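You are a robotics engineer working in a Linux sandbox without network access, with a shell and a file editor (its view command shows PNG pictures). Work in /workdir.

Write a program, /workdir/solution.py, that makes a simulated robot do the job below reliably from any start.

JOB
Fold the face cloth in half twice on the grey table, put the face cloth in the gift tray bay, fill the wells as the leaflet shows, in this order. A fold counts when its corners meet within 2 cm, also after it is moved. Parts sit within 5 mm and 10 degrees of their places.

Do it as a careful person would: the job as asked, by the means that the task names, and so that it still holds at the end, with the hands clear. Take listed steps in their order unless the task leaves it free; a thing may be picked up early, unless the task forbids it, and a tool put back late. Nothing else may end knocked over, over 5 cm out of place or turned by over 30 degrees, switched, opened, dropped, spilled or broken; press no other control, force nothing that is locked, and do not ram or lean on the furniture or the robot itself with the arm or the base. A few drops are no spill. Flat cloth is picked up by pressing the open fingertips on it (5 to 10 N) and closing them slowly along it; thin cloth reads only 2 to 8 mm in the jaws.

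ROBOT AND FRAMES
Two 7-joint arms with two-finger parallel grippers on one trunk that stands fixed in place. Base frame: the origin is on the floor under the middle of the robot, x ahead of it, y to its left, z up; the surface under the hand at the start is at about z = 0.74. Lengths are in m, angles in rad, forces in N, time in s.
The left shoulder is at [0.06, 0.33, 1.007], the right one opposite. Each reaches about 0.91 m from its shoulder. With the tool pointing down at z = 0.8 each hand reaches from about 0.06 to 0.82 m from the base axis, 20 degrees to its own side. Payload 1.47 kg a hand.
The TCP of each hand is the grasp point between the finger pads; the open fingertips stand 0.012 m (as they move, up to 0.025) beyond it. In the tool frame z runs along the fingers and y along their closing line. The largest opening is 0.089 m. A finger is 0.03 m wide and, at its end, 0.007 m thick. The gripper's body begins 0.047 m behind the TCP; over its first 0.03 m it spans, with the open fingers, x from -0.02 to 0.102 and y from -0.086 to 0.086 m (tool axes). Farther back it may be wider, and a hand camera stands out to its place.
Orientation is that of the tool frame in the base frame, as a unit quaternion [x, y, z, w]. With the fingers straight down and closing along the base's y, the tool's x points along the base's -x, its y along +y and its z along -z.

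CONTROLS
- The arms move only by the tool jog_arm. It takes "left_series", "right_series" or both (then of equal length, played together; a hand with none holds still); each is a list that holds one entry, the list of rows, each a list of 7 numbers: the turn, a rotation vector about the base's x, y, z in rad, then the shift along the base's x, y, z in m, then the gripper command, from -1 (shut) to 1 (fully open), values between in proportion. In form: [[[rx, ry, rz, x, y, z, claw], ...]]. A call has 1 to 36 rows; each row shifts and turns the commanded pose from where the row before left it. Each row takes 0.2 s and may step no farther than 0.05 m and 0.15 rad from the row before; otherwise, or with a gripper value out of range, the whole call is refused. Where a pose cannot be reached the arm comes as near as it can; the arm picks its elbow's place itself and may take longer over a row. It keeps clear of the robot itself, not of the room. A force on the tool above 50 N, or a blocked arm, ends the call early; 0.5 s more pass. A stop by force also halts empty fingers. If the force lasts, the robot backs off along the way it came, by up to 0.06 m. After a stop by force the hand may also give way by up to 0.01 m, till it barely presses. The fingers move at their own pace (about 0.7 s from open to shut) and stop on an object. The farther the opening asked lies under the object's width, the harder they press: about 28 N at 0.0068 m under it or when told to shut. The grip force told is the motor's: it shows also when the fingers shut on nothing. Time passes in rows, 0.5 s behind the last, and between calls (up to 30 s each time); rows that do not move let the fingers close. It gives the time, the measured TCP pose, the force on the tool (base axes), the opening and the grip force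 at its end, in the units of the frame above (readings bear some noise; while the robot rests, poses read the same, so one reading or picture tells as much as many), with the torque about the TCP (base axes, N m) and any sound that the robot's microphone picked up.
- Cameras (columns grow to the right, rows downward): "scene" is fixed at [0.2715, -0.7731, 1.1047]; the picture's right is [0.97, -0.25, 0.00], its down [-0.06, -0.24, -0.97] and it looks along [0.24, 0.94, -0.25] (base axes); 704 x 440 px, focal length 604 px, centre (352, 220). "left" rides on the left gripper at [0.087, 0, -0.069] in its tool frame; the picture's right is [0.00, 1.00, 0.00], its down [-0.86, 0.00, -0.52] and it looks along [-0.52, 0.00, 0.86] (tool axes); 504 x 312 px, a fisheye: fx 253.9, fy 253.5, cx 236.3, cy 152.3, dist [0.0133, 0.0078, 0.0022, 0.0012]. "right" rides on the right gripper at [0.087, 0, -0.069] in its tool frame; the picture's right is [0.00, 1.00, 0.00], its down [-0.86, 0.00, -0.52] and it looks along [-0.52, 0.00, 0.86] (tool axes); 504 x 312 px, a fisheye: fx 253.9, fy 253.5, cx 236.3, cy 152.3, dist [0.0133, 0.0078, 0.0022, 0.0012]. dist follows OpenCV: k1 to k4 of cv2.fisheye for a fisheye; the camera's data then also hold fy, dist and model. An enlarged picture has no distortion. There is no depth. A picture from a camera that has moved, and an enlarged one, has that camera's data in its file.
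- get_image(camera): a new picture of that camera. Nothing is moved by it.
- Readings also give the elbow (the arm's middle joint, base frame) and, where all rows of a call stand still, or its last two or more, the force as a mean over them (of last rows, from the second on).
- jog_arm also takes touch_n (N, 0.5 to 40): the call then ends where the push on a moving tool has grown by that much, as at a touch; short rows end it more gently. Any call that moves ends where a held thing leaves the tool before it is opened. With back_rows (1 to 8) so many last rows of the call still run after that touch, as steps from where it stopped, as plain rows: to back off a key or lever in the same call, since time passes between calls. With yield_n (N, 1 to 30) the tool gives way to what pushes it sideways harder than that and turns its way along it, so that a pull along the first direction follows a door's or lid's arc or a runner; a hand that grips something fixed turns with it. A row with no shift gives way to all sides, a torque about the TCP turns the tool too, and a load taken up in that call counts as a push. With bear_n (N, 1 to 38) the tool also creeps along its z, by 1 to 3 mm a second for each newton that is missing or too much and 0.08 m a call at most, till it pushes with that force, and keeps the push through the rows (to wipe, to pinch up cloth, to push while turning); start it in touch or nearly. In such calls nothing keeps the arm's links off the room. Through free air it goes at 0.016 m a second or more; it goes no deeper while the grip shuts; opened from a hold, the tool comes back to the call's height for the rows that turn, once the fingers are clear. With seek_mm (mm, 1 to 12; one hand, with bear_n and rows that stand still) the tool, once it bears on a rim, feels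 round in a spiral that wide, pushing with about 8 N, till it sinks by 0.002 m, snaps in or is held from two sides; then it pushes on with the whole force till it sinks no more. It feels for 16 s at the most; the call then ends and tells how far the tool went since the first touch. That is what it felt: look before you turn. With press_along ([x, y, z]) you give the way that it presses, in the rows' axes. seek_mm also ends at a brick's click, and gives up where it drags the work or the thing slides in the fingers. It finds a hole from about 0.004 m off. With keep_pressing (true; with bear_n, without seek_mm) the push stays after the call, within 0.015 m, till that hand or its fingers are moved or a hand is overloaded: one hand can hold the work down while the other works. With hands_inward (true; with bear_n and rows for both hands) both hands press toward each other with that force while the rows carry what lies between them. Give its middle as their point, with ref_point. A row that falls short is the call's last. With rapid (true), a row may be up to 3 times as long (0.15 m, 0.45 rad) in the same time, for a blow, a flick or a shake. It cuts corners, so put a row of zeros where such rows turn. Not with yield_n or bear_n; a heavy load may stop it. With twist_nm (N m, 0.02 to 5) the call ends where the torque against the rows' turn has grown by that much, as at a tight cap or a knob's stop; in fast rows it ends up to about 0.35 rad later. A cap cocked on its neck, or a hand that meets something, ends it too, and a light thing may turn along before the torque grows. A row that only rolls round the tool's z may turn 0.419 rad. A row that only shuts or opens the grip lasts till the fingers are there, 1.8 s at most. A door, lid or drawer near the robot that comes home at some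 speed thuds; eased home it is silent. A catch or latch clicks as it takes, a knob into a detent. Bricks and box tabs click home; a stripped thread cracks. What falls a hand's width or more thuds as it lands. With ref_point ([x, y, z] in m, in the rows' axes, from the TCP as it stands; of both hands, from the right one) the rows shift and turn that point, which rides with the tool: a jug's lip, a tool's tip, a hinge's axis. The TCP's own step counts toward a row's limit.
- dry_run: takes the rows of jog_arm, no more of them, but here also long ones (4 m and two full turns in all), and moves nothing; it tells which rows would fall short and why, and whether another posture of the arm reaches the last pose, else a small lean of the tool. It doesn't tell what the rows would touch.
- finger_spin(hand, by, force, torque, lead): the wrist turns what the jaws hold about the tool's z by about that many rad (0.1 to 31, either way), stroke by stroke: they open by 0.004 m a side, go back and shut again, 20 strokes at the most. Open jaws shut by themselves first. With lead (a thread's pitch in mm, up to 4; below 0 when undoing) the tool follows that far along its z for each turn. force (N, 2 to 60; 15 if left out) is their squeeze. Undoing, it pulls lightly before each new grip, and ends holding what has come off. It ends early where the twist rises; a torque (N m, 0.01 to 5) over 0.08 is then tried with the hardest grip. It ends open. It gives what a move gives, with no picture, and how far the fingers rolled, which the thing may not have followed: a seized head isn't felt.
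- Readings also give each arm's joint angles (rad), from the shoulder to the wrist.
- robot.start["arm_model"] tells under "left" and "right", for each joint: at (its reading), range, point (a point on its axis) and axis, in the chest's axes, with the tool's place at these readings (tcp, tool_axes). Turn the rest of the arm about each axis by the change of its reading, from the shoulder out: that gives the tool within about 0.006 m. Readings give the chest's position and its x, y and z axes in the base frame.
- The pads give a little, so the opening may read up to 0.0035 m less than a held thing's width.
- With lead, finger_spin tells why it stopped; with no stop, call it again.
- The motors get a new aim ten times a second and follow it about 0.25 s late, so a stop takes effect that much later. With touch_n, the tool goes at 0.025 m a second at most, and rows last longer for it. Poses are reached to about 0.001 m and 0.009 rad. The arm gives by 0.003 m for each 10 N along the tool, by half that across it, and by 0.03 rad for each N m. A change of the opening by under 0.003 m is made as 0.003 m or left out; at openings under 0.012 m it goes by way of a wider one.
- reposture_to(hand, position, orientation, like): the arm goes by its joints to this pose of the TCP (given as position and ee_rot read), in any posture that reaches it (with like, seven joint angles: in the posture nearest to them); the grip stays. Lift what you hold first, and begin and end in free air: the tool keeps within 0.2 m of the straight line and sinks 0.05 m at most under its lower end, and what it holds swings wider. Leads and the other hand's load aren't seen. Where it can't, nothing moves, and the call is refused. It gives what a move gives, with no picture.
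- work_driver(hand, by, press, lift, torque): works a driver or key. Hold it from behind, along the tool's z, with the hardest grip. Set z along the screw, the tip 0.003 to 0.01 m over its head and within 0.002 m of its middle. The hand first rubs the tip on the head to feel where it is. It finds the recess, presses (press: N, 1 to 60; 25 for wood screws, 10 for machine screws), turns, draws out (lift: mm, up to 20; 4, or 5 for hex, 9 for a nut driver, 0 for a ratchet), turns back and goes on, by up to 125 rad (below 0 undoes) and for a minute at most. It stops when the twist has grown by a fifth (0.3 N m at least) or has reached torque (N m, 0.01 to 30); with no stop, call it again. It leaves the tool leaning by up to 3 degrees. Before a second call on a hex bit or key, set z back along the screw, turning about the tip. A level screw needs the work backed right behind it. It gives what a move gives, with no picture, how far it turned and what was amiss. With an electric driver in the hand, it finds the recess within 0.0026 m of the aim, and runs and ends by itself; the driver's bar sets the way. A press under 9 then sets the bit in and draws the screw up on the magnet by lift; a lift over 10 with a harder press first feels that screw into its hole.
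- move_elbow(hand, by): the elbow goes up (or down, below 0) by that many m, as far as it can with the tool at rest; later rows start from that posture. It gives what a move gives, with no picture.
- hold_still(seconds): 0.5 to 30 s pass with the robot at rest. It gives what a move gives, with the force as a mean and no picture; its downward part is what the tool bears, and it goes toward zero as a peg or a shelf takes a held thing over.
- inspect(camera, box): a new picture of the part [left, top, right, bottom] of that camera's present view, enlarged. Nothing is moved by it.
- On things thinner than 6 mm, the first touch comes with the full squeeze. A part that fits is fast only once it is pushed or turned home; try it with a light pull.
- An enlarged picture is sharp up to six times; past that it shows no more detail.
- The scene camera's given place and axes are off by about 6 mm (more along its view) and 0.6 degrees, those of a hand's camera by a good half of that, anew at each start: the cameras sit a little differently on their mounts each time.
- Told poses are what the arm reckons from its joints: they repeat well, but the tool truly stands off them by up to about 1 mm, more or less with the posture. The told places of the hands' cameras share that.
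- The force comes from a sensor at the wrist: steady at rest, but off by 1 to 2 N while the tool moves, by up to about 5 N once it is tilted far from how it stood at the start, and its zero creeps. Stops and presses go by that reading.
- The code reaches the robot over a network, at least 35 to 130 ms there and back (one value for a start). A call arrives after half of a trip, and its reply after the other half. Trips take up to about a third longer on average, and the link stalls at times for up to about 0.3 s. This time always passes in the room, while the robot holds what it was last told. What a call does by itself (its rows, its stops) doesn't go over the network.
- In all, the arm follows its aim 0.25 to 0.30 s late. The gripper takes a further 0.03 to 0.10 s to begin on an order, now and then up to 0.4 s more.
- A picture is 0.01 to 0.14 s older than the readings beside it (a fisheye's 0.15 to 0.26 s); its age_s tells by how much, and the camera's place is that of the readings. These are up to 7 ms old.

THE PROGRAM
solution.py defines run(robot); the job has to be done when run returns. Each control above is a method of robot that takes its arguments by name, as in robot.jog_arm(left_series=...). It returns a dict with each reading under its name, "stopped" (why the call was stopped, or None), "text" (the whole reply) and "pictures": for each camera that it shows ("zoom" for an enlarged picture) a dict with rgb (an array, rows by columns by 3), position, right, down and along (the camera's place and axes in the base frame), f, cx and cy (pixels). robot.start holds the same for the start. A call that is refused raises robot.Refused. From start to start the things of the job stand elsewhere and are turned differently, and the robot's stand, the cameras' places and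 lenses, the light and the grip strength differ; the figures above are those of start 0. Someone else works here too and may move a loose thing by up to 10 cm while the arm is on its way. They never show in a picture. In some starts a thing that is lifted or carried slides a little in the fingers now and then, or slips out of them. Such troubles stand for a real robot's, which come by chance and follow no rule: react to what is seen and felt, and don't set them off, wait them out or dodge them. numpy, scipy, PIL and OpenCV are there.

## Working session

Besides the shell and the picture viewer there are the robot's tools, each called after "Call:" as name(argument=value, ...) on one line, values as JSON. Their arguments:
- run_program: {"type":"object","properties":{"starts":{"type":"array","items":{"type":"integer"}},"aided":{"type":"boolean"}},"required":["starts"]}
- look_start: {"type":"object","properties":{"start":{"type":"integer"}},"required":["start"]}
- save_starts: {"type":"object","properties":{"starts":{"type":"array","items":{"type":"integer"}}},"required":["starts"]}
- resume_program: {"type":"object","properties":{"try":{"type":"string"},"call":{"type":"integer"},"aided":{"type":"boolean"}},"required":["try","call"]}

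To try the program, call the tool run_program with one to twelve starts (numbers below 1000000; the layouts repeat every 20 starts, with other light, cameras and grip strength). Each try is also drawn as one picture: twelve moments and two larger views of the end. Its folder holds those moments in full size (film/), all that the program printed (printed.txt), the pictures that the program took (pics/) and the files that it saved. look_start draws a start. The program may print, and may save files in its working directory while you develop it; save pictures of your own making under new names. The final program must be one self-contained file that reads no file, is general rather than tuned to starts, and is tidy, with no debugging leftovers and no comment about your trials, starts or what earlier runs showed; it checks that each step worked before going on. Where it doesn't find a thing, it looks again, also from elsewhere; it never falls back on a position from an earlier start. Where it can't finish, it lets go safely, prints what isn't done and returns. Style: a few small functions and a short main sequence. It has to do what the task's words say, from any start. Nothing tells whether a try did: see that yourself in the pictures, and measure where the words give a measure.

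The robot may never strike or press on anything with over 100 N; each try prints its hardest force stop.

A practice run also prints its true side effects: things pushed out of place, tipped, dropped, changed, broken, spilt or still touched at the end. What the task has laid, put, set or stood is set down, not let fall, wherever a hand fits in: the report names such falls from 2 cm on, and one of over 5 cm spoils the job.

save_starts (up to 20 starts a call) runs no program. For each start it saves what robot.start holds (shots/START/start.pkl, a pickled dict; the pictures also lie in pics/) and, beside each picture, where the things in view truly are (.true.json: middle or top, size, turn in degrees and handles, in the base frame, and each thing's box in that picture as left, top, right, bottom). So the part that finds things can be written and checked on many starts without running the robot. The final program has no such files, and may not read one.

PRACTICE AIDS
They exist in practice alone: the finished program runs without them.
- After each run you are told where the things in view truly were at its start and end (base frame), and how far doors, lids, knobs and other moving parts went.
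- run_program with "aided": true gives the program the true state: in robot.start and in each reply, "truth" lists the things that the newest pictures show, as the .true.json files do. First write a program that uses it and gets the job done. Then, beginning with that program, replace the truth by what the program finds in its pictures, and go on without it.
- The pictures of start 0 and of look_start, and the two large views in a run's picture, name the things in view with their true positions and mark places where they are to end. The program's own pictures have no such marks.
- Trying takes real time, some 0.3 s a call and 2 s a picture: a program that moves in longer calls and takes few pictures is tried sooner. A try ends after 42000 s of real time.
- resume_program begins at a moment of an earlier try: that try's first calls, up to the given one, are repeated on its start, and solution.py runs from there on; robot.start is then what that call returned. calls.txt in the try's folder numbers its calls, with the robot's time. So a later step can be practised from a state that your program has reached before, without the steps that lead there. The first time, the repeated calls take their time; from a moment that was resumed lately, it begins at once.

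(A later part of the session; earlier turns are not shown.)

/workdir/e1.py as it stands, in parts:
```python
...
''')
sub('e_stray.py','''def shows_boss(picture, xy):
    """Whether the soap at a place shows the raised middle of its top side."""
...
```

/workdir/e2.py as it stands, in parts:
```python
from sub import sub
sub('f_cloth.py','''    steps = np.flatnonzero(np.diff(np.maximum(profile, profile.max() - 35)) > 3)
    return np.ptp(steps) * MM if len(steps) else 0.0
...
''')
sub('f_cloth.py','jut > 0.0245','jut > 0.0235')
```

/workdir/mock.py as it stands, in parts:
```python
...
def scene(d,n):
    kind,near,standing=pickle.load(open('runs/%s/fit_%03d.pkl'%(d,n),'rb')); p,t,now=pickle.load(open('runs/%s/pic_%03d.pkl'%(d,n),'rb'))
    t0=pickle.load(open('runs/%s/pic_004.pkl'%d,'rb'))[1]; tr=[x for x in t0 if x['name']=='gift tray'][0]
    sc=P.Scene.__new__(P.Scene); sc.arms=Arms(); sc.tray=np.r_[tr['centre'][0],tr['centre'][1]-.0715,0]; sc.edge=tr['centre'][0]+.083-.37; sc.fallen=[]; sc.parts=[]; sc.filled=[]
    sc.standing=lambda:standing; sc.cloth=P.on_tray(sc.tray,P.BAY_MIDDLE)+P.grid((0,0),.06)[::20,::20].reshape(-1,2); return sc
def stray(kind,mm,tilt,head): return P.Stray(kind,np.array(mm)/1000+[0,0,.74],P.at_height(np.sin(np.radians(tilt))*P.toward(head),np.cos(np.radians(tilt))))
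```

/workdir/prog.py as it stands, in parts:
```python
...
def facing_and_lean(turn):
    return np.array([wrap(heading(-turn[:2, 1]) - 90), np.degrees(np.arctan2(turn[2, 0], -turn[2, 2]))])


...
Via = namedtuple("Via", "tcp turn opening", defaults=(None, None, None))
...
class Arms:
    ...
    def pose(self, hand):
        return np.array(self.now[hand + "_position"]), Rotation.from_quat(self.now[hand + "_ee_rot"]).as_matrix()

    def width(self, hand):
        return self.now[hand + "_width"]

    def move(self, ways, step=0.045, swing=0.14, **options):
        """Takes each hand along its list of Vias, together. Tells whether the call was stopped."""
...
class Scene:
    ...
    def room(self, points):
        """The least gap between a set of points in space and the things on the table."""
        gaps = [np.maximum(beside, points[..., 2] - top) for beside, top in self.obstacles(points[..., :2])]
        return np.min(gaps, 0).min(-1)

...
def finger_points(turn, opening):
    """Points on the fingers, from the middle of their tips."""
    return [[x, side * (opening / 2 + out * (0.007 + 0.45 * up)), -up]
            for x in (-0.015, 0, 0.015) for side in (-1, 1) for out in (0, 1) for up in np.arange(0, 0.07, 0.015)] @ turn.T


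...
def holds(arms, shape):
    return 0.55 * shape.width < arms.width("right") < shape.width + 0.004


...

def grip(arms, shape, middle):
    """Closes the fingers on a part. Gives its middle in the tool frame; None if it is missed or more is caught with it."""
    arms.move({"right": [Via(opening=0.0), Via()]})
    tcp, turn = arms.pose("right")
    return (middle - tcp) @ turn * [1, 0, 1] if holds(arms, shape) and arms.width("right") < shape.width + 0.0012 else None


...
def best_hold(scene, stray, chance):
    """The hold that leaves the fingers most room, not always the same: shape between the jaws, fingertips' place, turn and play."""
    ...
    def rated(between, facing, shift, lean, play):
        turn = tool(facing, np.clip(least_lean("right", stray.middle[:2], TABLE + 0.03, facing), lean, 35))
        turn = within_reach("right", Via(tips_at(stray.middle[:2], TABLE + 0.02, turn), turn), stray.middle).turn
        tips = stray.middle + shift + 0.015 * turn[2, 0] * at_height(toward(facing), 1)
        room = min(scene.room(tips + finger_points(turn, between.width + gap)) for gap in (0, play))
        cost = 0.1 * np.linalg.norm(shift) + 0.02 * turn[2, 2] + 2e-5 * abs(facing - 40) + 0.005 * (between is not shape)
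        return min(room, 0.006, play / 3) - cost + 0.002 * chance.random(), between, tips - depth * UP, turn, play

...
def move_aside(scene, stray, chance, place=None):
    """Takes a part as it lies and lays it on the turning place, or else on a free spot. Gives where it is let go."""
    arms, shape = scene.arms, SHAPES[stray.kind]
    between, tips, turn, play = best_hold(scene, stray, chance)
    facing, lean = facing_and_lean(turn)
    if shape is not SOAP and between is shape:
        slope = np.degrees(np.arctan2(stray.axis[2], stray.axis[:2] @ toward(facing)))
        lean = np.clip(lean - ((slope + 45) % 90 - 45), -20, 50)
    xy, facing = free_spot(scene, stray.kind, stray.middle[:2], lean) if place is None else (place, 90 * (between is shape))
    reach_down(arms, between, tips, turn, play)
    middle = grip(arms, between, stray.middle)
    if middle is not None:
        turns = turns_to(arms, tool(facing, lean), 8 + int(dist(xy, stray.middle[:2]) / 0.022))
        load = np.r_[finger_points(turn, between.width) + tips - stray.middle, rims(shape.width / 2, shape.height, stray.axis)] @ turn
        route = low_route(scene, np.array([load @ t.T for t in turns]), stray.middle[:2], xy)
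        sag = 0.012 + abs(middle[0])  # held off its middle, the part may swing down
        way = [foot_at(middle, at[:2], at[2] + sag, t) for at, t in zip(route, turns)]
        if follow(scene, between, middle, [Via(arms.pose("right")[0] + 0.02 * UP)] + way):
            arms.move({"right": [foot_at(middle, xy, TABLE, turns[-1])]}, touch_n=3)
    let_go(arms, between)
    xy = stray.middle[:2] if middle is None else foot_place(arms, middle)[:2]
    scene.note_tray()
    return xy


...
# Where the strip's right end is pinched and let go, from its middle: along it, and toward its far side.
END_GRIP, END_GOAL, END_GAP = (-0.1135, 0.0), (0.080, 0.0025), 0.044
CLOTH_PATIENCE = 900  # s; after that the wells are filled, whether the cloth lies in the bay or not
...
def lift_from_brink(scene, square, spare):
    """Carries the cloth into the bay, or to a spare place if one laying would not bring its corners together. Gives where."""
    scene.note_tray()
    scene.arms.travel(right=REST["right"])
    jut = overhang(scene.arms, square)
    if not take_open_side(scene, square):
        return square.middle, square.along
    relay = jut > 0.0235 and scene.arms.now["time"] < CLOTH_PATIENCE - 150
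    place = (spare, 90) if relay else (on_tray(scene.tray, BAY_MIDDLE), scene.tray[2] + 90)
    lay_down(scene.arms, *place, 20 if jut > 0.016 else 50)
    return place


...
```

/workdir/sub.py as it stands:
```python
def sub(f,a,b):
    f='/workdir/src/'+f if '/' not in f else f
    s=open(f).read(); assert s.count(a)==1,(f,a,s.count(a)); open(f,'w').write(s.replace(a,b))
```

```bash
cd /workdir; for s in 350 345; do echo == $s; grep -v 'fill .* True\|REPOST\|!!' runs/052_start$s/log.txt | cut -c1-170; done
```

```text
== 350
GOAL 0.084
LOOK 42 t62 real 171 folds 0 ragged True len 221.8 w 155.4 along 89.5 -133,96,3 -205,33,3 -173,-118,3 -47,83,4 open 0.36 top 57 
50-53 t=81 set_down vial True [ 0.3194 -0.0528]
60-63 t=97 set_down balm True [ 0.4314 -0.1048]
LOOK 67 t102 real 305 folds 0 ragged True len 220.5 w 156.2 along 87.4 -133,96,3 -205,33,3 -173,-118,3 -47,83,4 open 0.36 top 57 
LOOK 76 t118 real 483 folds 0 ragged True len 229.8 w 170.6 along 102.4 -282,188,8 -326,97,3 -238,-36,3 -173,208,6 open 0.42 top 53 
LOOK 102 t163 real 875 folds 1 ragged False len 286.1 w 138.1 along 94.0 -226,264,5 -212,-13,3 -208,-1,7 -231,269,15 open 0.51 top 21 
LOOK 111 t179 real 1010 folds 2 ragged False len 154.6 w 141.0 along 94.5 at -226,261: 4,-14,5 -3,6,19 -2,15,12 0,-8,10 SPREAD 29/30 open 0.28 top 31 [[0.437, 0.458, 0.74
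LOOK 119 t192 real 1122 folds 2 ragged False len 153.0 w 139.2 along -181.4 at -400,435: 15,3,3 -7,-1,14 -15,0,6 7,-1,6 SPREAD 30/30 open 0.28 top 31 [[0.274, 0.649, 0.74
OVERHANG 126 31.0
TAKE 129 True w10.6
LAY 129 20 relay
LOOK 135 t223 real 1381 folds 2 ragged False len 147.5 w 141.1 along 91.1 at -146,177: 2,-7,5 -1,-3,23 0,10,18 0,1,12 SPREAD 17/21 open 0.27 top 35 [[0.515, 0.381, 0.745]
LOOK 143 t236 real 1496 folds 2 ragged False len 147.0 w 140.1 along -181.2 at -401,437: 8,2,1 3,-1,18 -11,0,9 -1,0,5 SPREAD 19/20 open 0.26 top 35 [[0.266, 0.65, 0.741],
OVERHANG 150 20.0
TAKE 153 True w11.8
LAY 153 20 bay
LOOK 159 t268 real 1758 folds 2 ragged False len 148.9 w 143.7 along 90.8 at -18,-152: 2,-2,9 -2,-9,27 -2,7,23 0,4,17 SPREAD 16/19 open 0.26 top 37 [[0.643, 0.057, 0.749]
DROP 171 t288 18 [ 0.5118 -0.1406  0.779 ]
160-172 t=289 fill red False
PRINT 198 A part does not stand on the table (red); looking for it.
198-207 t=332 sight_stray 0.76 red at [ 517 -139   22] tilt 29 head 88 | true tilt 22 yaw 96 err [ 1 -1  0]
207-207 t=332 settled None
210-211 t=342 grip None w40.7 [-0.  0.]
207-215 t=347 move_aside [ 0.5166 -0.1391] free
215-224 t=358 sight_stray 0.77 red at [ 516 -139   23] tilt 31 head 88 | true tilt 21 yaw 96 err [ 0 -1  1]
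224-224 t=358 settled None
227-228 t=368 grip None w40.7 [0. 0.]
224-232 t=372 move_aside [ 0.5164 -0.1386] free
232-241 t=382 sight_stray 0.76 red at [ 516 -139   22] tilt 27 head 86 | true tilt 21 yaw 96 err [ 0 -1  0]
241-241 t=382 settled None
244-245 t=393 grip None w41.0 [-0.  0.]
241-249 t=397 move_aside [ 0.5163 -0.139 ] free
249-258 t=407 sight_stray 0.76 red at [ 517 -139   23] tilt 28 head 87 | true tilt 22 yaw 96 err [ 1 -1  1]
258-258 t=407 settled None
261-262 t=416 grip None w40.7 [10. -0.]
258-266 t=421 move_aside [ 0.5166 -0.1392] free
266-275 t=432 sight_stray 0.76 red at [ 517 -138   24] tilt 32 head 88 | true tilt 21 yaw 96 err [2 0 2]
275-275 t=432 settled None
278-279 t=440 grip None w40.3 [20.  0.]
275-283 t=445 move_aside [ 0.5165 -0.1377] free
283-292 t=454 sight_stray 0.75 red at [ 516 -137   24] tilt 34 head 79 | true tilt 21 yaw 96 err [1 0 2]
292-292 t=454 settled None
295-296 t=464 grip None w39.5 [30. -0.]
292-300 t=468 move_aside [ 0.5161 -0.1374] free
300-309 t=477 sight_stray 0.75 red at [ 516 -138   22] tilt 26 head 86 | true tilt 20 yaw 95 err [ 1 -1  0]
309-309 t=477 settled None
312-313 t=486 grip None w41.0 [20.  0.]
309-317 t=490 move_aside [ 0.5162 -0.1376] free
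317-326 t=499 sight_stray 0.76 red at [ 517 -138   24] tilt 31 head 83 | true tilt 21 yaw 96 err [1 0 2]
326-326 t=499 settled None
329-330 t=508 grip None w40.7 [-0. -0.]
326-334 t=512 move_aside [ 0.5168 -0.1379] free
172-334 t=512 tidy_up filled 0 missing ['red']
334-334 t=512 fill red False
PRINT 360 A part does not stand on the table (red); looking for it.
360-369 t=553 sight_stray 0.76 red at [ 517 -138   23] tilt 29 head 91 | true tilt 21 yaw 96 err [1 0 1]
369-369 t=553 settled None
372-373 t=561 grip None w40.7 [20.  0.]
369-377 t=566 move_aside [ 0.5174 -0.138 ] free
377-386 t=577 sight_stray 0.77 red at [ 518 -139   23] tilt 29 head 85 | true tilt 21 yaw 97 err [ 1 -1  1]
386-386 t=577 settled None
389-390 t=586 grip None w40.3 [30.  0.]
386-394 t=590 move_aside [ 0.5177 -0.139 ] free
394-403 t=600 sight_stray 0.76 red at [ 518 -138   23] tilt 32 head 82 | true tilt 21 yaw 96 err [1 0 1]
403-403 t=600 settled None
406-407 t=608 grip None w40.7 [20.  0.]
403-411 t=613 move_aside [ 0.5178 -0.1381] free
411-420 t=624 sight_stray 0.76 red at [ 518 -138   22] tilt 31 head 83 | true tilt 21 yaw 96 err [1 0 0]
420-420 t=624 settled None
423-424 t=632 grip None w40.7 [30.  0.]
420-428 t=637 move_aside [ 0.518  -0.1383] free
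428-437 t=647 sight_stray 0.76 red at [ 518 -138   24] tilt 30 head 83 | true tilt 21 yaw 96 err [1 0 2]
437-437 t=647 settled None
440-441 t=655 grip None w39.9 [30.  0.]
437-445 t=660 move_aside [ 0.5179 -0.138 ] free
445-454 t=669 sight_stray 0.77 red at [ 518 -138   23] tilt 30 head 84 | true tilt 21 yaw 95 err [1 0 1]
454-454 t=669 settled None
457-458 t=677 grip None w39.9 [30.  0.]
454-462 t=682 move_aside [ 0.5181 -0.1379] free
462-471 t=691 sight_stray 0.76 red at [ 518 -138   23] tilt 31 head 83 | true tilt 21 yaw 95 err [1 0 1]
471-471 t=691 settled None
474-475 t=700 grip None w39.9 [30.  0.]
471-479 t=706 move_aside [ 0.518  -0.1384] free
479-488 t=715 sight_stray 0.76 red at [ 518 -137   25] tilt 32 head 80 | true tilt 21 yaw 95 err [1 1 3]
488-488 t=715 settled None
491-492 t=724 grip None w39.9 [20.  0.]
488-496 t=728 move_aside [ 0.5179 -0.1375] free
334-496 t=728 tidy_up filled 0 missing ['red']
496-496 t=728 fill red False
PRINT 522 A part does not stand on the table (red); looking for it.
522-531 t=769 sight_stray 0.76 red at [ 518 -139   22] tilt 31 head 85 | true tilt 21 yaw 95 err [ 1 -1  0]
531-531 t=769 settled None
534-535 t=779 grip None w39.9 [30.  0.]
531-539 t=784 move_aside [ 0.5182 -0.1386] free
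539-548 t=793 sight_stray 0.76 red at [ 518 -138   23] tilt 33 head 81 | true tilt 21 yaw 95 err [1 0 1]
548-548 t=793 settled None
551-552 t=801 grip None w40.7 [10.  0.]
548-556 t=805 move_aside [ 0.5182 -0.1382] free
556-565 t=814 sight_stray 0.76 red at [ 518 -138   24] tilt 30 head 83 | true tilt 21 yaw 95 err [1 0 2]
565-565 t=814 settled None
568-569 t=822 grip None w40.3 [10.  0.]
CAP t=822
END t=825 red 7/-1/21/y5 ora 270/-4/0/y5 yel 264/-4/0/y-14 gre 170/-4/0/y-5 blu 216/-4/0/y1 pur 216/-4/0/y13 via 305/-4/0 via 274/-4/0 bal 192/-4/0 bal 167/-4/0 bal 147/-
REAL 3319
== 345
GOAL 0.088
LOOK 39 t57 real 158 folds 0 ragged True len 221.8 w 155.4 along 89.7 -133,96,3 -205,33,3 -173,-118,3 -47,83,4 open 0.36 top 57 
LOOK 44 t65 real 184 folds 0 ragged True len 220.3 w 155.7 along 87.6 -133,96,3 -205,33,3 -173,-118,3 -47,83,4 open 0.36 top 57 
LOOK 53 t81 real 373 folds 0 ragged True len 226.3 w 169.5 along 102.9 -287,190,5 -321,94,3 -235,-33,3 -169,205,6 open 0.42 top 54 
LOOK 79 t124 real 726 folds 1 ragged False len 284.9 w 138.2 along 93.8 -224,263,4 -213,-14,3 -207,0,6 -230,267,16 open 0.52 top 22 
LOOK 88 t140 real 857 folds 2 ragged False len 151.1 w 142.2 along 92.5 at -224,257: 3,-13,4 -3,7,19 2,11,14 -1,-6,10 SPREAD 24/26 open 0.28 top 32 [[0.588, 0.555, 0.744]
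LOOK 96 t153 real 957 folds 2 ragged False len 149.4 w 139.8 along -181.6 at -402,335: 14,2,1 -7,-3,12 -11,2,6 6,-2,5 SPREAD 25/25 open 0.28 top 31 [[0.421, 0.648, 0.741]
OVERHANG 106 27.0
TAKE 109 True w10.8
LAY 109 20 relay
LOOK 115 t191 real 1250 folds 2 ragged False len 148.7 w 142.0 along 90.0 at -142,178: 2,-10,4 -1,-1,23 0,10,17 -2,0,11 SPREAD 20/23 open 0.27 top 34 [[0.669, 0.479, 0.74
LOOK 123 t204 real 1349 folds 2 ragged False len 146.8 w 140.4 along -181.6 at -402,335: 11,3,-1 0,-1,15 -11,0,6 0,-1,3 SPREAD 22/23 open 0.27 top 35 [[0.418, 0.649, 0.73
OVERHANG 130 22.0
TAKE 133 True w10.3
LAY 133 35 bay
LOOK 142 t246 real 1640 folds 2 ragged False len 149.6 w 144.4 along 91.0 at -16,-148: 4,-3,9 -2,-8,27 -1,8,22 0,4,16 SPREAD 16/19 open 0.26 top 37 [[0.797, 0.16, 0.749],
DROP 154 t266 15 [ 0.6653 -0.0312  0.7703]
143-155 t=267 fill red False
PRINT 176 A part does not stand on the table (red); looking for it.
176-185 t=302 sight_stray 0.79 red at [650  15  23] tilt 83 head -91 | true tilt 90 yaw -8 err [ 0 -3  0]
185-185 t=302 settled None
192-195 t=322 set_down purple True [0.5824 0.0916]
202-205 t=338 set_down balm True [0.5744 0.1556]
212-215 t=355 set_down vial True [0.5104 0.1716]
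222-225 t=372 set_down balm True [0.5064 0.2316]
225-234 t=382 sight_stray 0.80 red at [650  15  23] tilt 86 head -91 | true tilt 90 yaw -8 err [ 0 -3  0]
234-234 t=382 settled None
237-238 t=397 grip None w42.1 [89. 35.]
234-242 t=402 move_aside [0.6501 0.0153] TURN
242-251 t=412 sight_stray 0.80 red at [653  15  23] tilt 93 head 92 | true tilt 90 yaw -4 err [ 0 -1  0]
251-251 t=412 settled None
254-255 t=425 grip None w41.6 [93. 35.]
251-259 t=430 move_aside [0.6531 0.0152] TURN
259-268 t=440 sight_stray 0.79 red at [656  15  23] tilt 87 head 92 | true tilt 90 yaw -1 err [0 0 0]
268-268 t=440 settled None
271-272 t=453 grip None w41.6 [92. 35.]
268-276 t=458 move_aside [0.6562 0.0146] TURN
276-285 t=468 sight_stray 0.80 red at [661  14  23] tilt 89 head 93 | true tilt 90 yaw -1 err [ 1 -1  0]
285-285 t=468 settled None
288-289 t=482 grip None w42.1 [93. 35.]
285-293 t=487 move_aside [0.6607 0.0141] TURN
293-302 t=497 sight_stray 0.76 red at [668  12  24] tilt 85 head -89 | true tilt 90 yaw 0 err [ 0 -2  1]
302-302 t=497 settled None
305-306 t=505 grip [-0.0123 -0.      0.0255] w37.5 [90. 35.]
302-312 t=517 move_aside [ 0.5193 -0.1179] TURN
312-321 t=526 sight_stray 0.78 red at [ 522 -114   19] tilt 88 head 88 | true tilt 90 yaw -2 err [0 0 0]
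321-324 t=529 settled red at [ 522 -114   19] tilt 90 head 88 | true tilt 90 yaw -2 err [0 0 0]
327-328 t=537 grip [-0.007  -0.      0.0169] w38.0 [ 88. -30.]
324-331 t=544 tip_over facing 88
331-340 t=554 sight_stray 0.76 red at [ 523 -114   13] tilt 0 head -49 | true tilt 0 yaw -5 err [0 1 1]
340-343 t=558 settled red at [ 523 -114   12] tilt 0 head 0 | true tilt 0 yaw -5 err [0 1 0]
155-343 t=558 tidy_up filled 0 missing []
DROP 408 t655 9 [ 0.6838 -0.0849  0.7783]
397-409 t=657 fill green False
PRINT 435 A part does not stand on the table (green); looking for it.
435-444 t=698 sight_stray 0.68 green at [688 -88  24] tilt 87 head -18 | true tilt 90 yaw -107 err [0 0 1]
444-444 t=698 settled None
447-448 t=708 grip [0.0002 0.     0.0216] w37.5 [-19.  -0.]
444-454 t=718 move_aside [ 0.5316 -0.1291] TURN
454-463 t=727 sight_stray 0.78 green at [ 532 -130   19] tilt 88 head 91 | true tilt 90 yaw 0 err [ 0 -1  0]
463-466 t=731 settled green at [ 532 -130   19] tilt 90 head 91 | true tilt 90 yaw 0 err [ 0 -1  0]
469-470 t=739 grip [-0.0072  0.      0.0178] w37.5 [ 91. -30.]
466-473 t=746 tip_over facing 91
473-482 t=755 sight_stray 0.75 green at [ 534 -130   13] tilt 1 head -103 | true tilt 0 yaw 83 err [1 0 1]
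482-485 t=759 settled green at [ 534 -130   12] tilt 0 head 0 | true tilt 0 yaw 83 err [1 0 0]
409-485 t=759 tidy_up filled 3 missing []
CAP t=795
END t=798 red 1/0/0/y0 ora 2/0/0/y-1 yel 1/0/0/y-1 gre 1/0/0/y-1 blu 199/-4/0/y5 pur 283/-4/0/y2 via 383/-4/0 via 353/-4/0 bal 333/-4/0 bal 317/-4/0 bal 303/-4/0
REAL 3313
```

```bash
cd /workdir; for s in 343 344 348; do echo == $s; grep 'DROP\|PRINT\|sight_stray\|grip\|tidy\|END\|tip_over' runs/052_start$s/log.txt | cut -c1-130 | awk '/sight_stray/{l=$0;next} /grip/{print l " => " $4,$5,$6,$7,$8,$9,$10; next} {print}' | cut -c1-190; done; sed -n 18,48p src/a_head.py; grep -n -A6 'def off_tray' src/*.py
```

```text
== 343
DROP 158 t268 12 [0.6152 0.0182 0.7701]
PRINT 180 A part does not stand on the table (red); looking for it.
180-189 t=305 sight_stray 0.75 red at [596  45  27] tilt 161 head 177 | true tilt 18 yaw 156 err [-2  0 -4] => None w39.7 [30. -0.]   
197-206 t=327 sight_stray 0.74 red at [597  45  31] tilt 18 head 13 | true tilt 18 yaw 156 err [0 0 0] => None w40.0 [50. 0.]   
214-223 t=351 sight_stray 0.74 red at [598  45  30] tilt 18 head 16 | true tilt 18 yaw 156 err [ 0  0 -1] => None w39.2 [30. -0.]   
231-240 t=374 sight_stray 0.74 red at [598  44  30] tilt 16 head 14 | true tilt 18 yaw 156 err [ 0 -1 -1] => None w40.0 [50. 0.]   
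248-257 t=397 sight_stray 0.74 red at [599  44  30] tilt 18 head 0 | true tilt 18 yaw 156 err [ 1  0 -1] => None w39.2 [40. -0.]   
265-274 t=420 sight_stray 0.74 red at [598  44  31] tilt 19 head -4 | true tilt 18 yaw 156 err [0 0 0] => None w39.2 [40. 0.]   
282-291 t=443 sight_stray 0.75 red at [599  43  30] tilt 16 head 18 | true tilt 18 yaw 155 err [ 1 -1 -1] => None w39.2 [40. -0.]   
299-308 t=465 sight_stray 0.74 red at [599  43  30] tilt 16 head 18 | true tilt 18 yaw 156 err [ 0  0 -1] => None w39.2 [30. 0.]   
159-316 t=478 tidy_up filled 0 missing ['red']
PRINT 337 A part does not stand on the table (red); looking for it.
337-346 t=513 sight_stray 0.75 red at [597  43  27] tilt 161 head 178 | true tilt 18 yaw 156 err [-2  0 -4] => None w39.7 [40. -0.]   
354-363 t=536 sight_stray 0.74 red at [598  44  31] tilt 17 head 17 | true tilt 18 yaw 155 err [0 0 0] => [0.001 0. 0.0212] w38.9 [40. -0.] 
316-385 t=568 tidy_up filled 0 missing []
DROP 469 t688 6 [0.5441 0.031  0.7797]
470-497 t=721 tidy_up filled 4 missing []
END t=857 red 1/0/0/y-1 ora 1/0/0/y2 yel 1/0/0/y-3 gre 1/0/0/y-3 blu 1/0/0/y-1 pur 1/0/0/y1 via 1/0/0 via 1/0/0 bal 1/0/0 bal 35/0
== 344
DROP 161 t262 15 [ 0.5087 -0.1735  0.7708]
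PRINT 183 A part does not stand on the table (red); looking for it.
183-192 t=296 sight_stray 0.77 red at [ 507 -172   25] tilt 3 head 166 | true tilt 0 yaw -179 err [ 0 -1 -1] => [-0.0004 0. 0.0214] w37.6 [-10. -0.] 
162-214 t=326 tidy_up filled 0 missing []
DROP 297 t452 16 [ 0.5887 -0.2379  0.7705]
PRINT 324 A part does not stand on the table (blue); looking for it.
324-333 t=491 sight_stray 0.77 blue at [ 582 -236   23] tilt 21 head 175 | true tilt 19 yaw -84 err [0 0 1] => None w40.0 [70. 0.]   
341-350 t=513 sight_stray 0.76 blue at [ 583 -235   22] tilt 22 head 170 | true tilt 19 yaw -84 err [1 1 0] => None w40.4 [60. -0.]   
358-367 t=534 sight_stray 0.75 blue at [ 583 -235   22] tilt 21 head 167 | true tilt 19 yaw -84 err [1 1 0] => None w40.4 [60. 0.]   
375-384 t=556 sight_stray 0.76 blue at [ 583 -236   22] tilt 22 head 167 | true tilt 19 yaw -84 err [1 0 0] => None w40.0 [70. 0.]   
392-401 t=577 sight_stray 0.76 blue at [ 582 -235   23] tilt 22 head 167 | true tilt 19 yaw -84 err [0 1 1] => None w40.4 [80. 0.]   
409-418 t=599 sight_stray 0.76 blue at [ 582 -236   23] tilt 21 head 170 | true tilt 19 yaw -84 err [1 0 2] => None w40.0 [70. 0.]   
426-435 t=620 sight_stray 0.75 blue at [ 581 -236   23] tilt 23 head 170 | true tilt 19 yaw -84 err [0 0 2] => None w40.4 [60. 0.]   
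443-452 t=642 sight_stray 0.77 blue at [ 582 -236   22] tilt 23 head 166 | true tilt 19 yaw -84 err [1 0 1] => None w40.4 [90. -0.]   
298-460 t=655 tidy_up filled 4 missing ['blue']
PRINT 486 A part does not stand on the table (blue); looking for it.
486-495 t=695 sight_stray 0.76 blue at [ 581 -235   23] tilt 24 head 168 | true tilt 18 yaw -84 err [1 1 2] => None w39.6 [70. 0.]   
503-512 t=716 sight_stray 0.76 blue at [ 581 -235   22] tilt 23 head 173 | true tilt 19 yaw -84 err [0 1 1] => None w40.4 [80. 0.]   
520-529 t=738 sight_stray 0.76 blue at [ 581 -235   22] tilt 22 head 177 | true tilt 18 yaw -84 err [1 1 1] => None w39.6 [50. 0.]   
537-546 t=760 sight_stray 0.76 blue at [ 580 -235   23] tilt 24 head 173 | true tilt 18 yaw -84 err [0 1 2] => None w39.3 [50. 0.]   
554-563 t=783 sight_stray 0.74 blue at [ 581 -236   21] tilt 22 head 169 | true tilt 18 yaw -84 err [2 0 0] => None w39.6 [70. 0.]   
571-580 t=805 sight_stray 0.75 blue at [ 580 -236   22] tilt 22 head 171 | true tilt 18 yaw -84 err [0 0 1] => None w39.6 [50. 0.]   
588-597 t=826 sight_stray 0.75 blue at [ 581 -237   22] tilt 21 head 170 | true tilt 18 yaw -84 err [1 0 1] => None w39.6 [70. 0.]   
END t=853 red 0/0/0/y1 ora 2/0/0/y0 yel 2/0/0/y3 gre 2/0/0/y0 blu 3/-1/18/y6 pur 214/-4/0/y-11 via 326/-4/0 via 286/-4/0 bal 149/-
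== 348
DROP 161 t281 15 [ 0.6141 -0.128   0.778 ]
PRINT 183 A part does not stand on the table (red); looking for it.
183-192 t=320 sight_stray 0.74 red at [ 590 -101   32] tilt 21 head -9 | true tilt 24 yaw -176 err [-2  2  0] => None w41.0 [60. 0.]   
200-209 t=344 sight_stray 0.73 red at [589 -99  32] tilt 18 head -2 | true tilt 25 yaw -175 err [-2  3 -1] => None w41.4 [60. -0.]   
217-226 t=367 sight_stray 0.74 red at [589 -98  33] tilt 19 head 11 | true tilt 25 yaw -175 err [-2  4  0] => None w39.9 [40. -0.]   
234-243 t=389 sight_stray 0.74 red at [588 -98  34] tilt 21 head -2 | true tilt 26 yaw -175 err [-3  3  1] => [0.0002 0. 0.021 ] w39.1 [19. 0.]
162-265 t=423 tidy_up filled 0 missing []
DROP 294 t467 14 [ 0.6188 -0.1631  0.7838]
PRINT 319 A part does not stand on the table (orange); looking for it.
371-380 t=586 sight_stray 0.61 orange at [ 480 -186   20] tilt 8 head 144 | no truth => [ 0.0002 -0. 0.0211] w37.6 [50. -0.]
393-402 t=618 sight_stray 0.60 orange at [ 481 -224   14] tilt 176 head 2 | true tilt 180 yaw -171 err [-1  3  2] => [0.0022 0. 0.0195] w37.6 [ 90. -30.]
393-402 t=618 sight_stray 0.60 orange at [ 481 -224   14] tilt 176 head 2 | true tilt 180 yaw -171 err [-1  3  2] => [-0.0059 0. 0.0179] w37.6 [ 90. -30.]
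405-416 t=647 tip_over facing 90
295-428 t=660 tidy_up filled 1 missing []
END t=833 red 1/0/0/y-2 ora 1/0/0/y-3 yel 1/0/0/y3 gre 1/0/0/y0 blu 1/0/0/y1 pur 1/0/0/y0 via 1/0/0 via 40/0/0 bal 193/-4/0 bal 16
UP = np.array([0.0, 0.0, 1.0])
OPEN = 0.0888
SHOULDER = {"left": np.array([0.06, 0.33, 1.007]), "right": np.array([0.06, -0.33, 1.007])}

Shape = namedtuple("Shape", "width height top")  # top: the radius of the circle that its top shows
SOAP, VIAL, BALM = Shape(0.038, 0.025, 0.0178), Shape(0.025, 0.068, 0.0085), Shape(0.018, 0.064, 0.009)
SOAP_HUES = {"red": -5, "orange": 16, "yellow": 50, "green": 130, "blue": 221, "purple": 257}

# The tray's frame lies amid the six large wells, with y toward the bay. The wells are in the leaflet's order.
Well = namedtuple("Well", "kind shape at")
WELLS = [
    Well("red", SOAP, (-0.060, 0.0275)), Well("orange", SOAP, (0.0, 0.0275)), Well("yellow", SOAP, (0.060, 0.0275)),
    Well("green", SOAP, (-0.060, -0.0275)), Well("blue", SOAP, (0.0, -0.0275)), Well("purple", SOAP, (0.060, -0.0275)),
    Well("vial", VIAL, (0.074, -0.0767)), Well("vial", VIAL, (0.034, -0.0767)),
    Well("balm", BALM, (-0.004, -0.0767)), Well("balm", BALM, (-0.040, -0.0767)), Well("balm", BALM, (-0.076, -0.0767)),
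]
SHAPES = {well.kind: well.shape for well in WELLS}
TRAY_MIDDLE, TRAY_HALF = (0.0, 0.0715), (0.1, 0.175)
BAY_MIDDLE = (0.0, 0.149)
FLOOR, FOAM, WALL = TABLE + 0.004, TABLE + 0.016, TABLE + 0.024


class Trouble(Exception):
    """A step cannot be done."""


# ---------------------------------------------------------------- geometry

def unit(v):
    return v / np.linalg.norm(v, axis=-1, keepdims=True)

src/a_head.py:81:def off_tray(tray, xy):
src/a_head.py-82-    """How far points lie outside the tray; below 0 inside it."""
src/a_head.py-83-    d = xy - on_tray(tray, TRAY_MIDDLE)
src/a_head.py-84-    return np.maximum(abs(d @ toward(tray[2])) - TRAY_HALF[0], abs(d @ toward(tray[2] + 90)) - TRAY_HALF[1])
src/a_head.py-85-
src/a_head.py-86-
src/a_head.py-87-def rims(radius, length, axis=UP):
```

```bash
cd /workdir; cp -r src src_052; cat > e3.py <<'EOF'
from sub import sub
sub('e_stray.py','''def grip(arms, shape, middle):
    """Closes the fingers on a part. Gives its middle in the tool frame; None if it is missed or more is caught with it."""
    arms.move({"right": [Via(opening=0.0), Via()]})
    tcp, turn = arms.pose("right")
    return (middle - tcp) @ turn * [1, 0, 1] if holds(arms, shape) and arms.width("right") < shape.width + 0.0012 else None
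''','''def grip(arms, shape, middle, slant=0.0):
    """Closes the fingers on a part. Gives its middle in the tool frame; None if it is missed or more is caught with it."""
    arms.move({"right": [Via(opening=0.0), Via()]})
    (tcp, turn), widest = arms.pose("right"), shape.width + 0.0016 + 0.015 * slant  # aslant in the jaws, a part reads wider
    return (middle - tcp) @ turn * [1, 0, 1] if holds(arms, shape) and arms.width("right") < widest else None
''')
sub('e_stray.py','''+ 2e-5 * abs(facing - 40) + 0.005 * (between is not shape)''','''+ 2e-5 * abs(facing - 40) + 0.01 * min(abs(stray.axis @ turn[:, 1]), 0.5)''')
sub('e_stray.py','''    middle = grip(arms, between, stray.middle)
''','''    middle = grip(arms, between, stray.middle, abs(stray.axis @ turn[:, 1]) * (between is shape))
''')
sub('f_cloth.py','(0.080, 0.0025)','(0.079, 0.0025)')
sub('f_cloth.py','jut > 0.0235','jut > 0.0245')
EOF
python3 e3.py; sh build.sh; cat > t93.py <<'EOF'
from mock import *
for d,n,s in (('052_start350',207,stray('red',[517,-139,22],29,88)),('052_start343',206,stray('red',[597,45,31],18,13)),('052_start343',189,stray('red',[596,45,27],161,177)),
              ('052_start344',333,stray('blue',[582,-236,23],21,175)),('052_start348',192,stray('red',[590,-101,32],21,-9)),('052_start345',234,stray('red',[650,15,23],86,-91)),('050_start315',295,stray('vial',[573,-225,12],90,-178))):
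    try: sc=scene(d,n)
    except Exception as e: print(d,'no scene',e); continue
    out=[]
    for k in range(4):
        b,tips,turn,play=P.best_hold(sc,s,np.random.default_rng(k)); out.append('%s f%.0f l%.0f a%.2f room %.1f'%('ENDS' if b.width>.05 else 'side',*P.facing_and_lean(turn),abs(s.axis@turn[:,1]),1000*sc.room(tips+P.finger_points(turn,b.width+play))))
    sc.note_tray=lambda:None; sc.arms.held=b.width+.001; P.move_aside(sc,s,np.random.default_rng(0))
    print(d,' | '.join(out),'moves',len(sc.arms.ways))
EOF
python3 t93.py; sed -n 1,17p src/a_head.py; sed -n 48,156p src/a_head.py; awk 'length>140' prog.py | wc -l; python3 -m pyflakes prog.py 2>&1 | head; grep -n 'open(\|truth\|pickle\|savez\|imwrite' prog.py
```

```text
052_start350 side f20 l0 a0.45 room 3.0 | side f90 l0 a0.02 room 3.0 | side f30 l0 a0.41 room 3.0 | side f90 l0 a0.02 room 3.0 moves 7
052_start343 no scene list index out of range
052_start343 no scene list index out of range
052_start344 side f0 l0 a0.03 room 4.0 | side f60 l0 a0.32 room 4.0 | side f60 l0 a0.32 room 4.0 | side f10 l0 a0.09 room 4.0 moves 7
052_start348 side f40 l0 a0.27 room 5.0 | side f30 l0 a0.23 room 5.0 | side f30 l0 a0.23 room 5.0 | side f30 l0 a0.23 room 5.0 moves 7
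052_start345 side f89 l0 a0.00 room -10.1 | side f89 l35 a0.00 room -7.4 | side f89 l35 a0.00 room -6.1 | side f89 l35 a0.00 room -6.1 moves 7
050_start315 ENDS f92 l0 a1.00 room 5.8 | ENDS f92 l0 a1.00 room 5.8 | ENDS f92 l0 a1.00 room 5.8 | ENDS f92 l0 a1.00 room 5.8 moves 7
"""Folds the face cloth twice, lays it in the gift tray's bay and fills the wells.

Lengths are in m and angles in degrees, in the base frame. Everything is found with the hand cameras.
"""
from collections import namedtuple
from contextlib import suppress
from itertools import permutations, product

import cv2
import numpy as np
from scipy.ndimage import gaussian_filter1d, maximum_filter1d
from scipy.optimize import least_squares
from scipy.spatial import KDTree
from scipy.spatial.transform import Rotation

MM = 0.001
TABLE = 0.74


def dist(a, b):
    return np.linalg.norm(np.subtract(a, b), axis=-1)


def heading(v):
    return np.degrees(np.arctan2(v[1], v[0]))


def toward(angle):
    return np.stack([np.cos(np.radians(angle)), np.sin(np.radians(angle))], -1)


def wrap(angle):
    return (angle + 180) % 360 - 180


def cross(a, b):
    return a[..., 0] * b[..., 1] - a[..., 1] * b[..., 0]


def at_height(xy, z):
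    xy = np.asarray(xy, float)
    return np.concatenate([xy, np.full(xy.shape[:-1] + (1,), z)], -1)


def on_tray(tray, local):
    """Base-frame place of points given in the frame of a tray (x, y, angle)."""
    local = np.asarray(local, float)
    return tray[:2] + local[..., :1] * toward(tray[2]) + local[..., 1:] * toward(tray[2] + 90)


def off_tray(tray, xy):
    """How far points lie outside the tray; below 0 inside it."""
    d = xy - on_tray(tray, TRAY_MIDDLE)
    return np.maximum(abs(d @ toward(tray[2])) - TRAY_HALF[0], abs(d @ toward(tray[2] + 90)) - TRAY_HALF[1])


def rims(radius, length, axis=UP):
    """Points on the two ends of a cylinder, from its middle."""
    ring = Rotation.align_vectors(axis, UP)[0].apply(at_height(radius * toward(np.arange(0, 360, 30.0)), 0))
    return np.r_[ring - length / 2 * axis, ring + length / 2 * axis]


def tool(facing, lean=0.0, roll=0.0):
    """Fingers down, the camera toward `facing`; the fingers swung that way by `lean`, and to its right by `roll`."""
    return Rotation.from_euler("ZYX", [facing, -lean, -roll], degrees=True).as_matrix() @ np.diag([1.0, -1.0, -1.0])


def facing_and_lean(turn):
    return np.array([wrap(heading(-turn[:2, 1]) - 90), np.degrees(np.arctan2(turn[2, 0], -turn[2, 2]))])


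def tip_length(opening):
    """How far the fingertips stand beyond the TCP: they swing on links as the jaws move."""
    return np.sqrt(0.055 ** 2 - (opening / 2 - 0.0089) ** 2) - 0.030


def tips_at(xy, z, turn, opening=0.01):
    """The TCP that puts the middle of the fingertips over xy and their lowest edge at height z."""
    return at_height(xy, z + 0.015 * abs(turn[2, 0])) - turn[:, 2] * tip_length(opening)


def in_reach(hand, tcp, turn, spare=0.0):
    wrist = tcp - 0.247 * turn[:, 2] - SHOULDER[hand]
    along = wrist @ turn[:, 2]
    return np.hypot(along, np.linalg.norm(wrist - along * turn[:, 2]) - 0.076) < 0.617 - spare


def in_range(xy):
    """Whether the right hand, which moves the parts, can work at a place without lying down on the table."""
    return dist(xy[:2], SHOULDER["right"][:2]) < 0.89


def least_lean(hand, xy, z, facing):
    """The least lean with which the fingertips reach a place, or 90."""
    for lean in range(75):
        turn = tool(facing, lean)
        if in_reach(hand, tips_at(xy, z, turn), turn):
            return lean
    return 90


def fingers_at(xy, height, turn, opening=None):
    """The Via that puts the lowest edge of the fingertips over xy, at a height above the table."""
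    low_edge = 0.012 * unit(turn[:2, 0]) * (turn[2, 0] > 0.15)
    return Via(tips_at(xy + low_edge, TABLE + height, turn, opening or 0.01), turn, opening)


def reaching(hand, xy, height, facing, lean=0):
    """A turn of the hand, leaning at least by `lean`, in which it reaches a place."""
    return tool(facing, max(lean, least_lean(hand, xy + 0.012 * toward(facing), TABLE + height, facing)))


def outward(hand, xy):
    return heading(xy[:2] - SHOULDER[hand][:2])


def within_reach(hand, via, point, spare=0.0):
    """A Via swung about a point toward the shoulder, no farther than is needed to reach it."""
    for angle in np.radians(np.arange(0, 50, 2)):
        swing = Rotation.from_rotvec(angle * at_height(toward(outward(hand, point) - 90), 0)).as_matrix()
        swung = Via(point + swing @ (via.tcp - point), swing @ via.turn, via.opening)
        if in_reach(hand, swung.tcp, swung.turn, spare):
            break
    return swung


3
python3.13: No module named pyflakes
```

```bash
cd /workdir; cp -r src src_053; cp prog.py solution.py; cp prog.py final_053.py; python3 -c "import solution; print('ok')"; cat judge.py; head -c 700 j048.py
```

```text
ok
import numpy as np
W=[(.06,-.122),(0,-.122),(-.06,-.122),(.06,-.177),(0,-.177),(-.06,-.177)]; V=[(.034,-.2262),(.074,-.2262)]; B=[(-.076,-.2262),(-.04,-.2262),(-.004,-.2262)]
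def judge(s,bay,mid,corners,parts):
    c=np.array(corners).reshape(4,2); p=np.array(parts).reshape(11,2)-bay
    sp=np.linalg.norm(c[:,None]-c[None],axis=2).max()
    e=[np.linalg.norm(p[i]-np.array(W[i])*1000) for i in range(6)]+[np.linalg.norm(p[6:8]-np.array(v)*1000,axis=1).min() for v in V]+[np.linalg.norm(p[8:]-np.array(v)*1000,axis=1).min() for v in B]
    print(s,'corners %.1f mm'%sp,'top-bottom',c[1]-c[0],'cloth off bay middle %.0f'%np.linalg.norm(np.subtract(mid,bay)),'worst part %.1f mm'%max(e),'OK' if sp<20 and max(e)<5 else 'FAIL')
from judge import judge
judge(252,(626,-9),(629,-6),[692,55,691,58,689,70,684,64],[686,-131,626,-131,567,-131,686,-186,628,-187,567,-186,660,-236,701,-235,623,-235,587,-236,551,-237])
judge(253,(626,41),(628,44),[690,101,688,110,691,120,688,111],[687,-81,627,-80,567,-81,686,-136,627,-136,568,-136,660,-184,701,-186,622,-186,550,-187,586,-186])
judge(274,(626,-59),(626,-58),[688,7,691,1,685,15,685,12],[687,-181,625,-181,567,-181,687,-236,625,-237,566,-236,659,-285,700,-284,551,-286,622,-287,586,-284])
judge(255,(627,41),(628,43),[691,105,691,102,691,117,690,111],[687,-80,628,-81,567,-81,688,-136,628,-136,566,-136,662,-184,701,-185,588,-186,552,-185,624,-185])
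judge(256,(578,92),(576,93),[639,1
```

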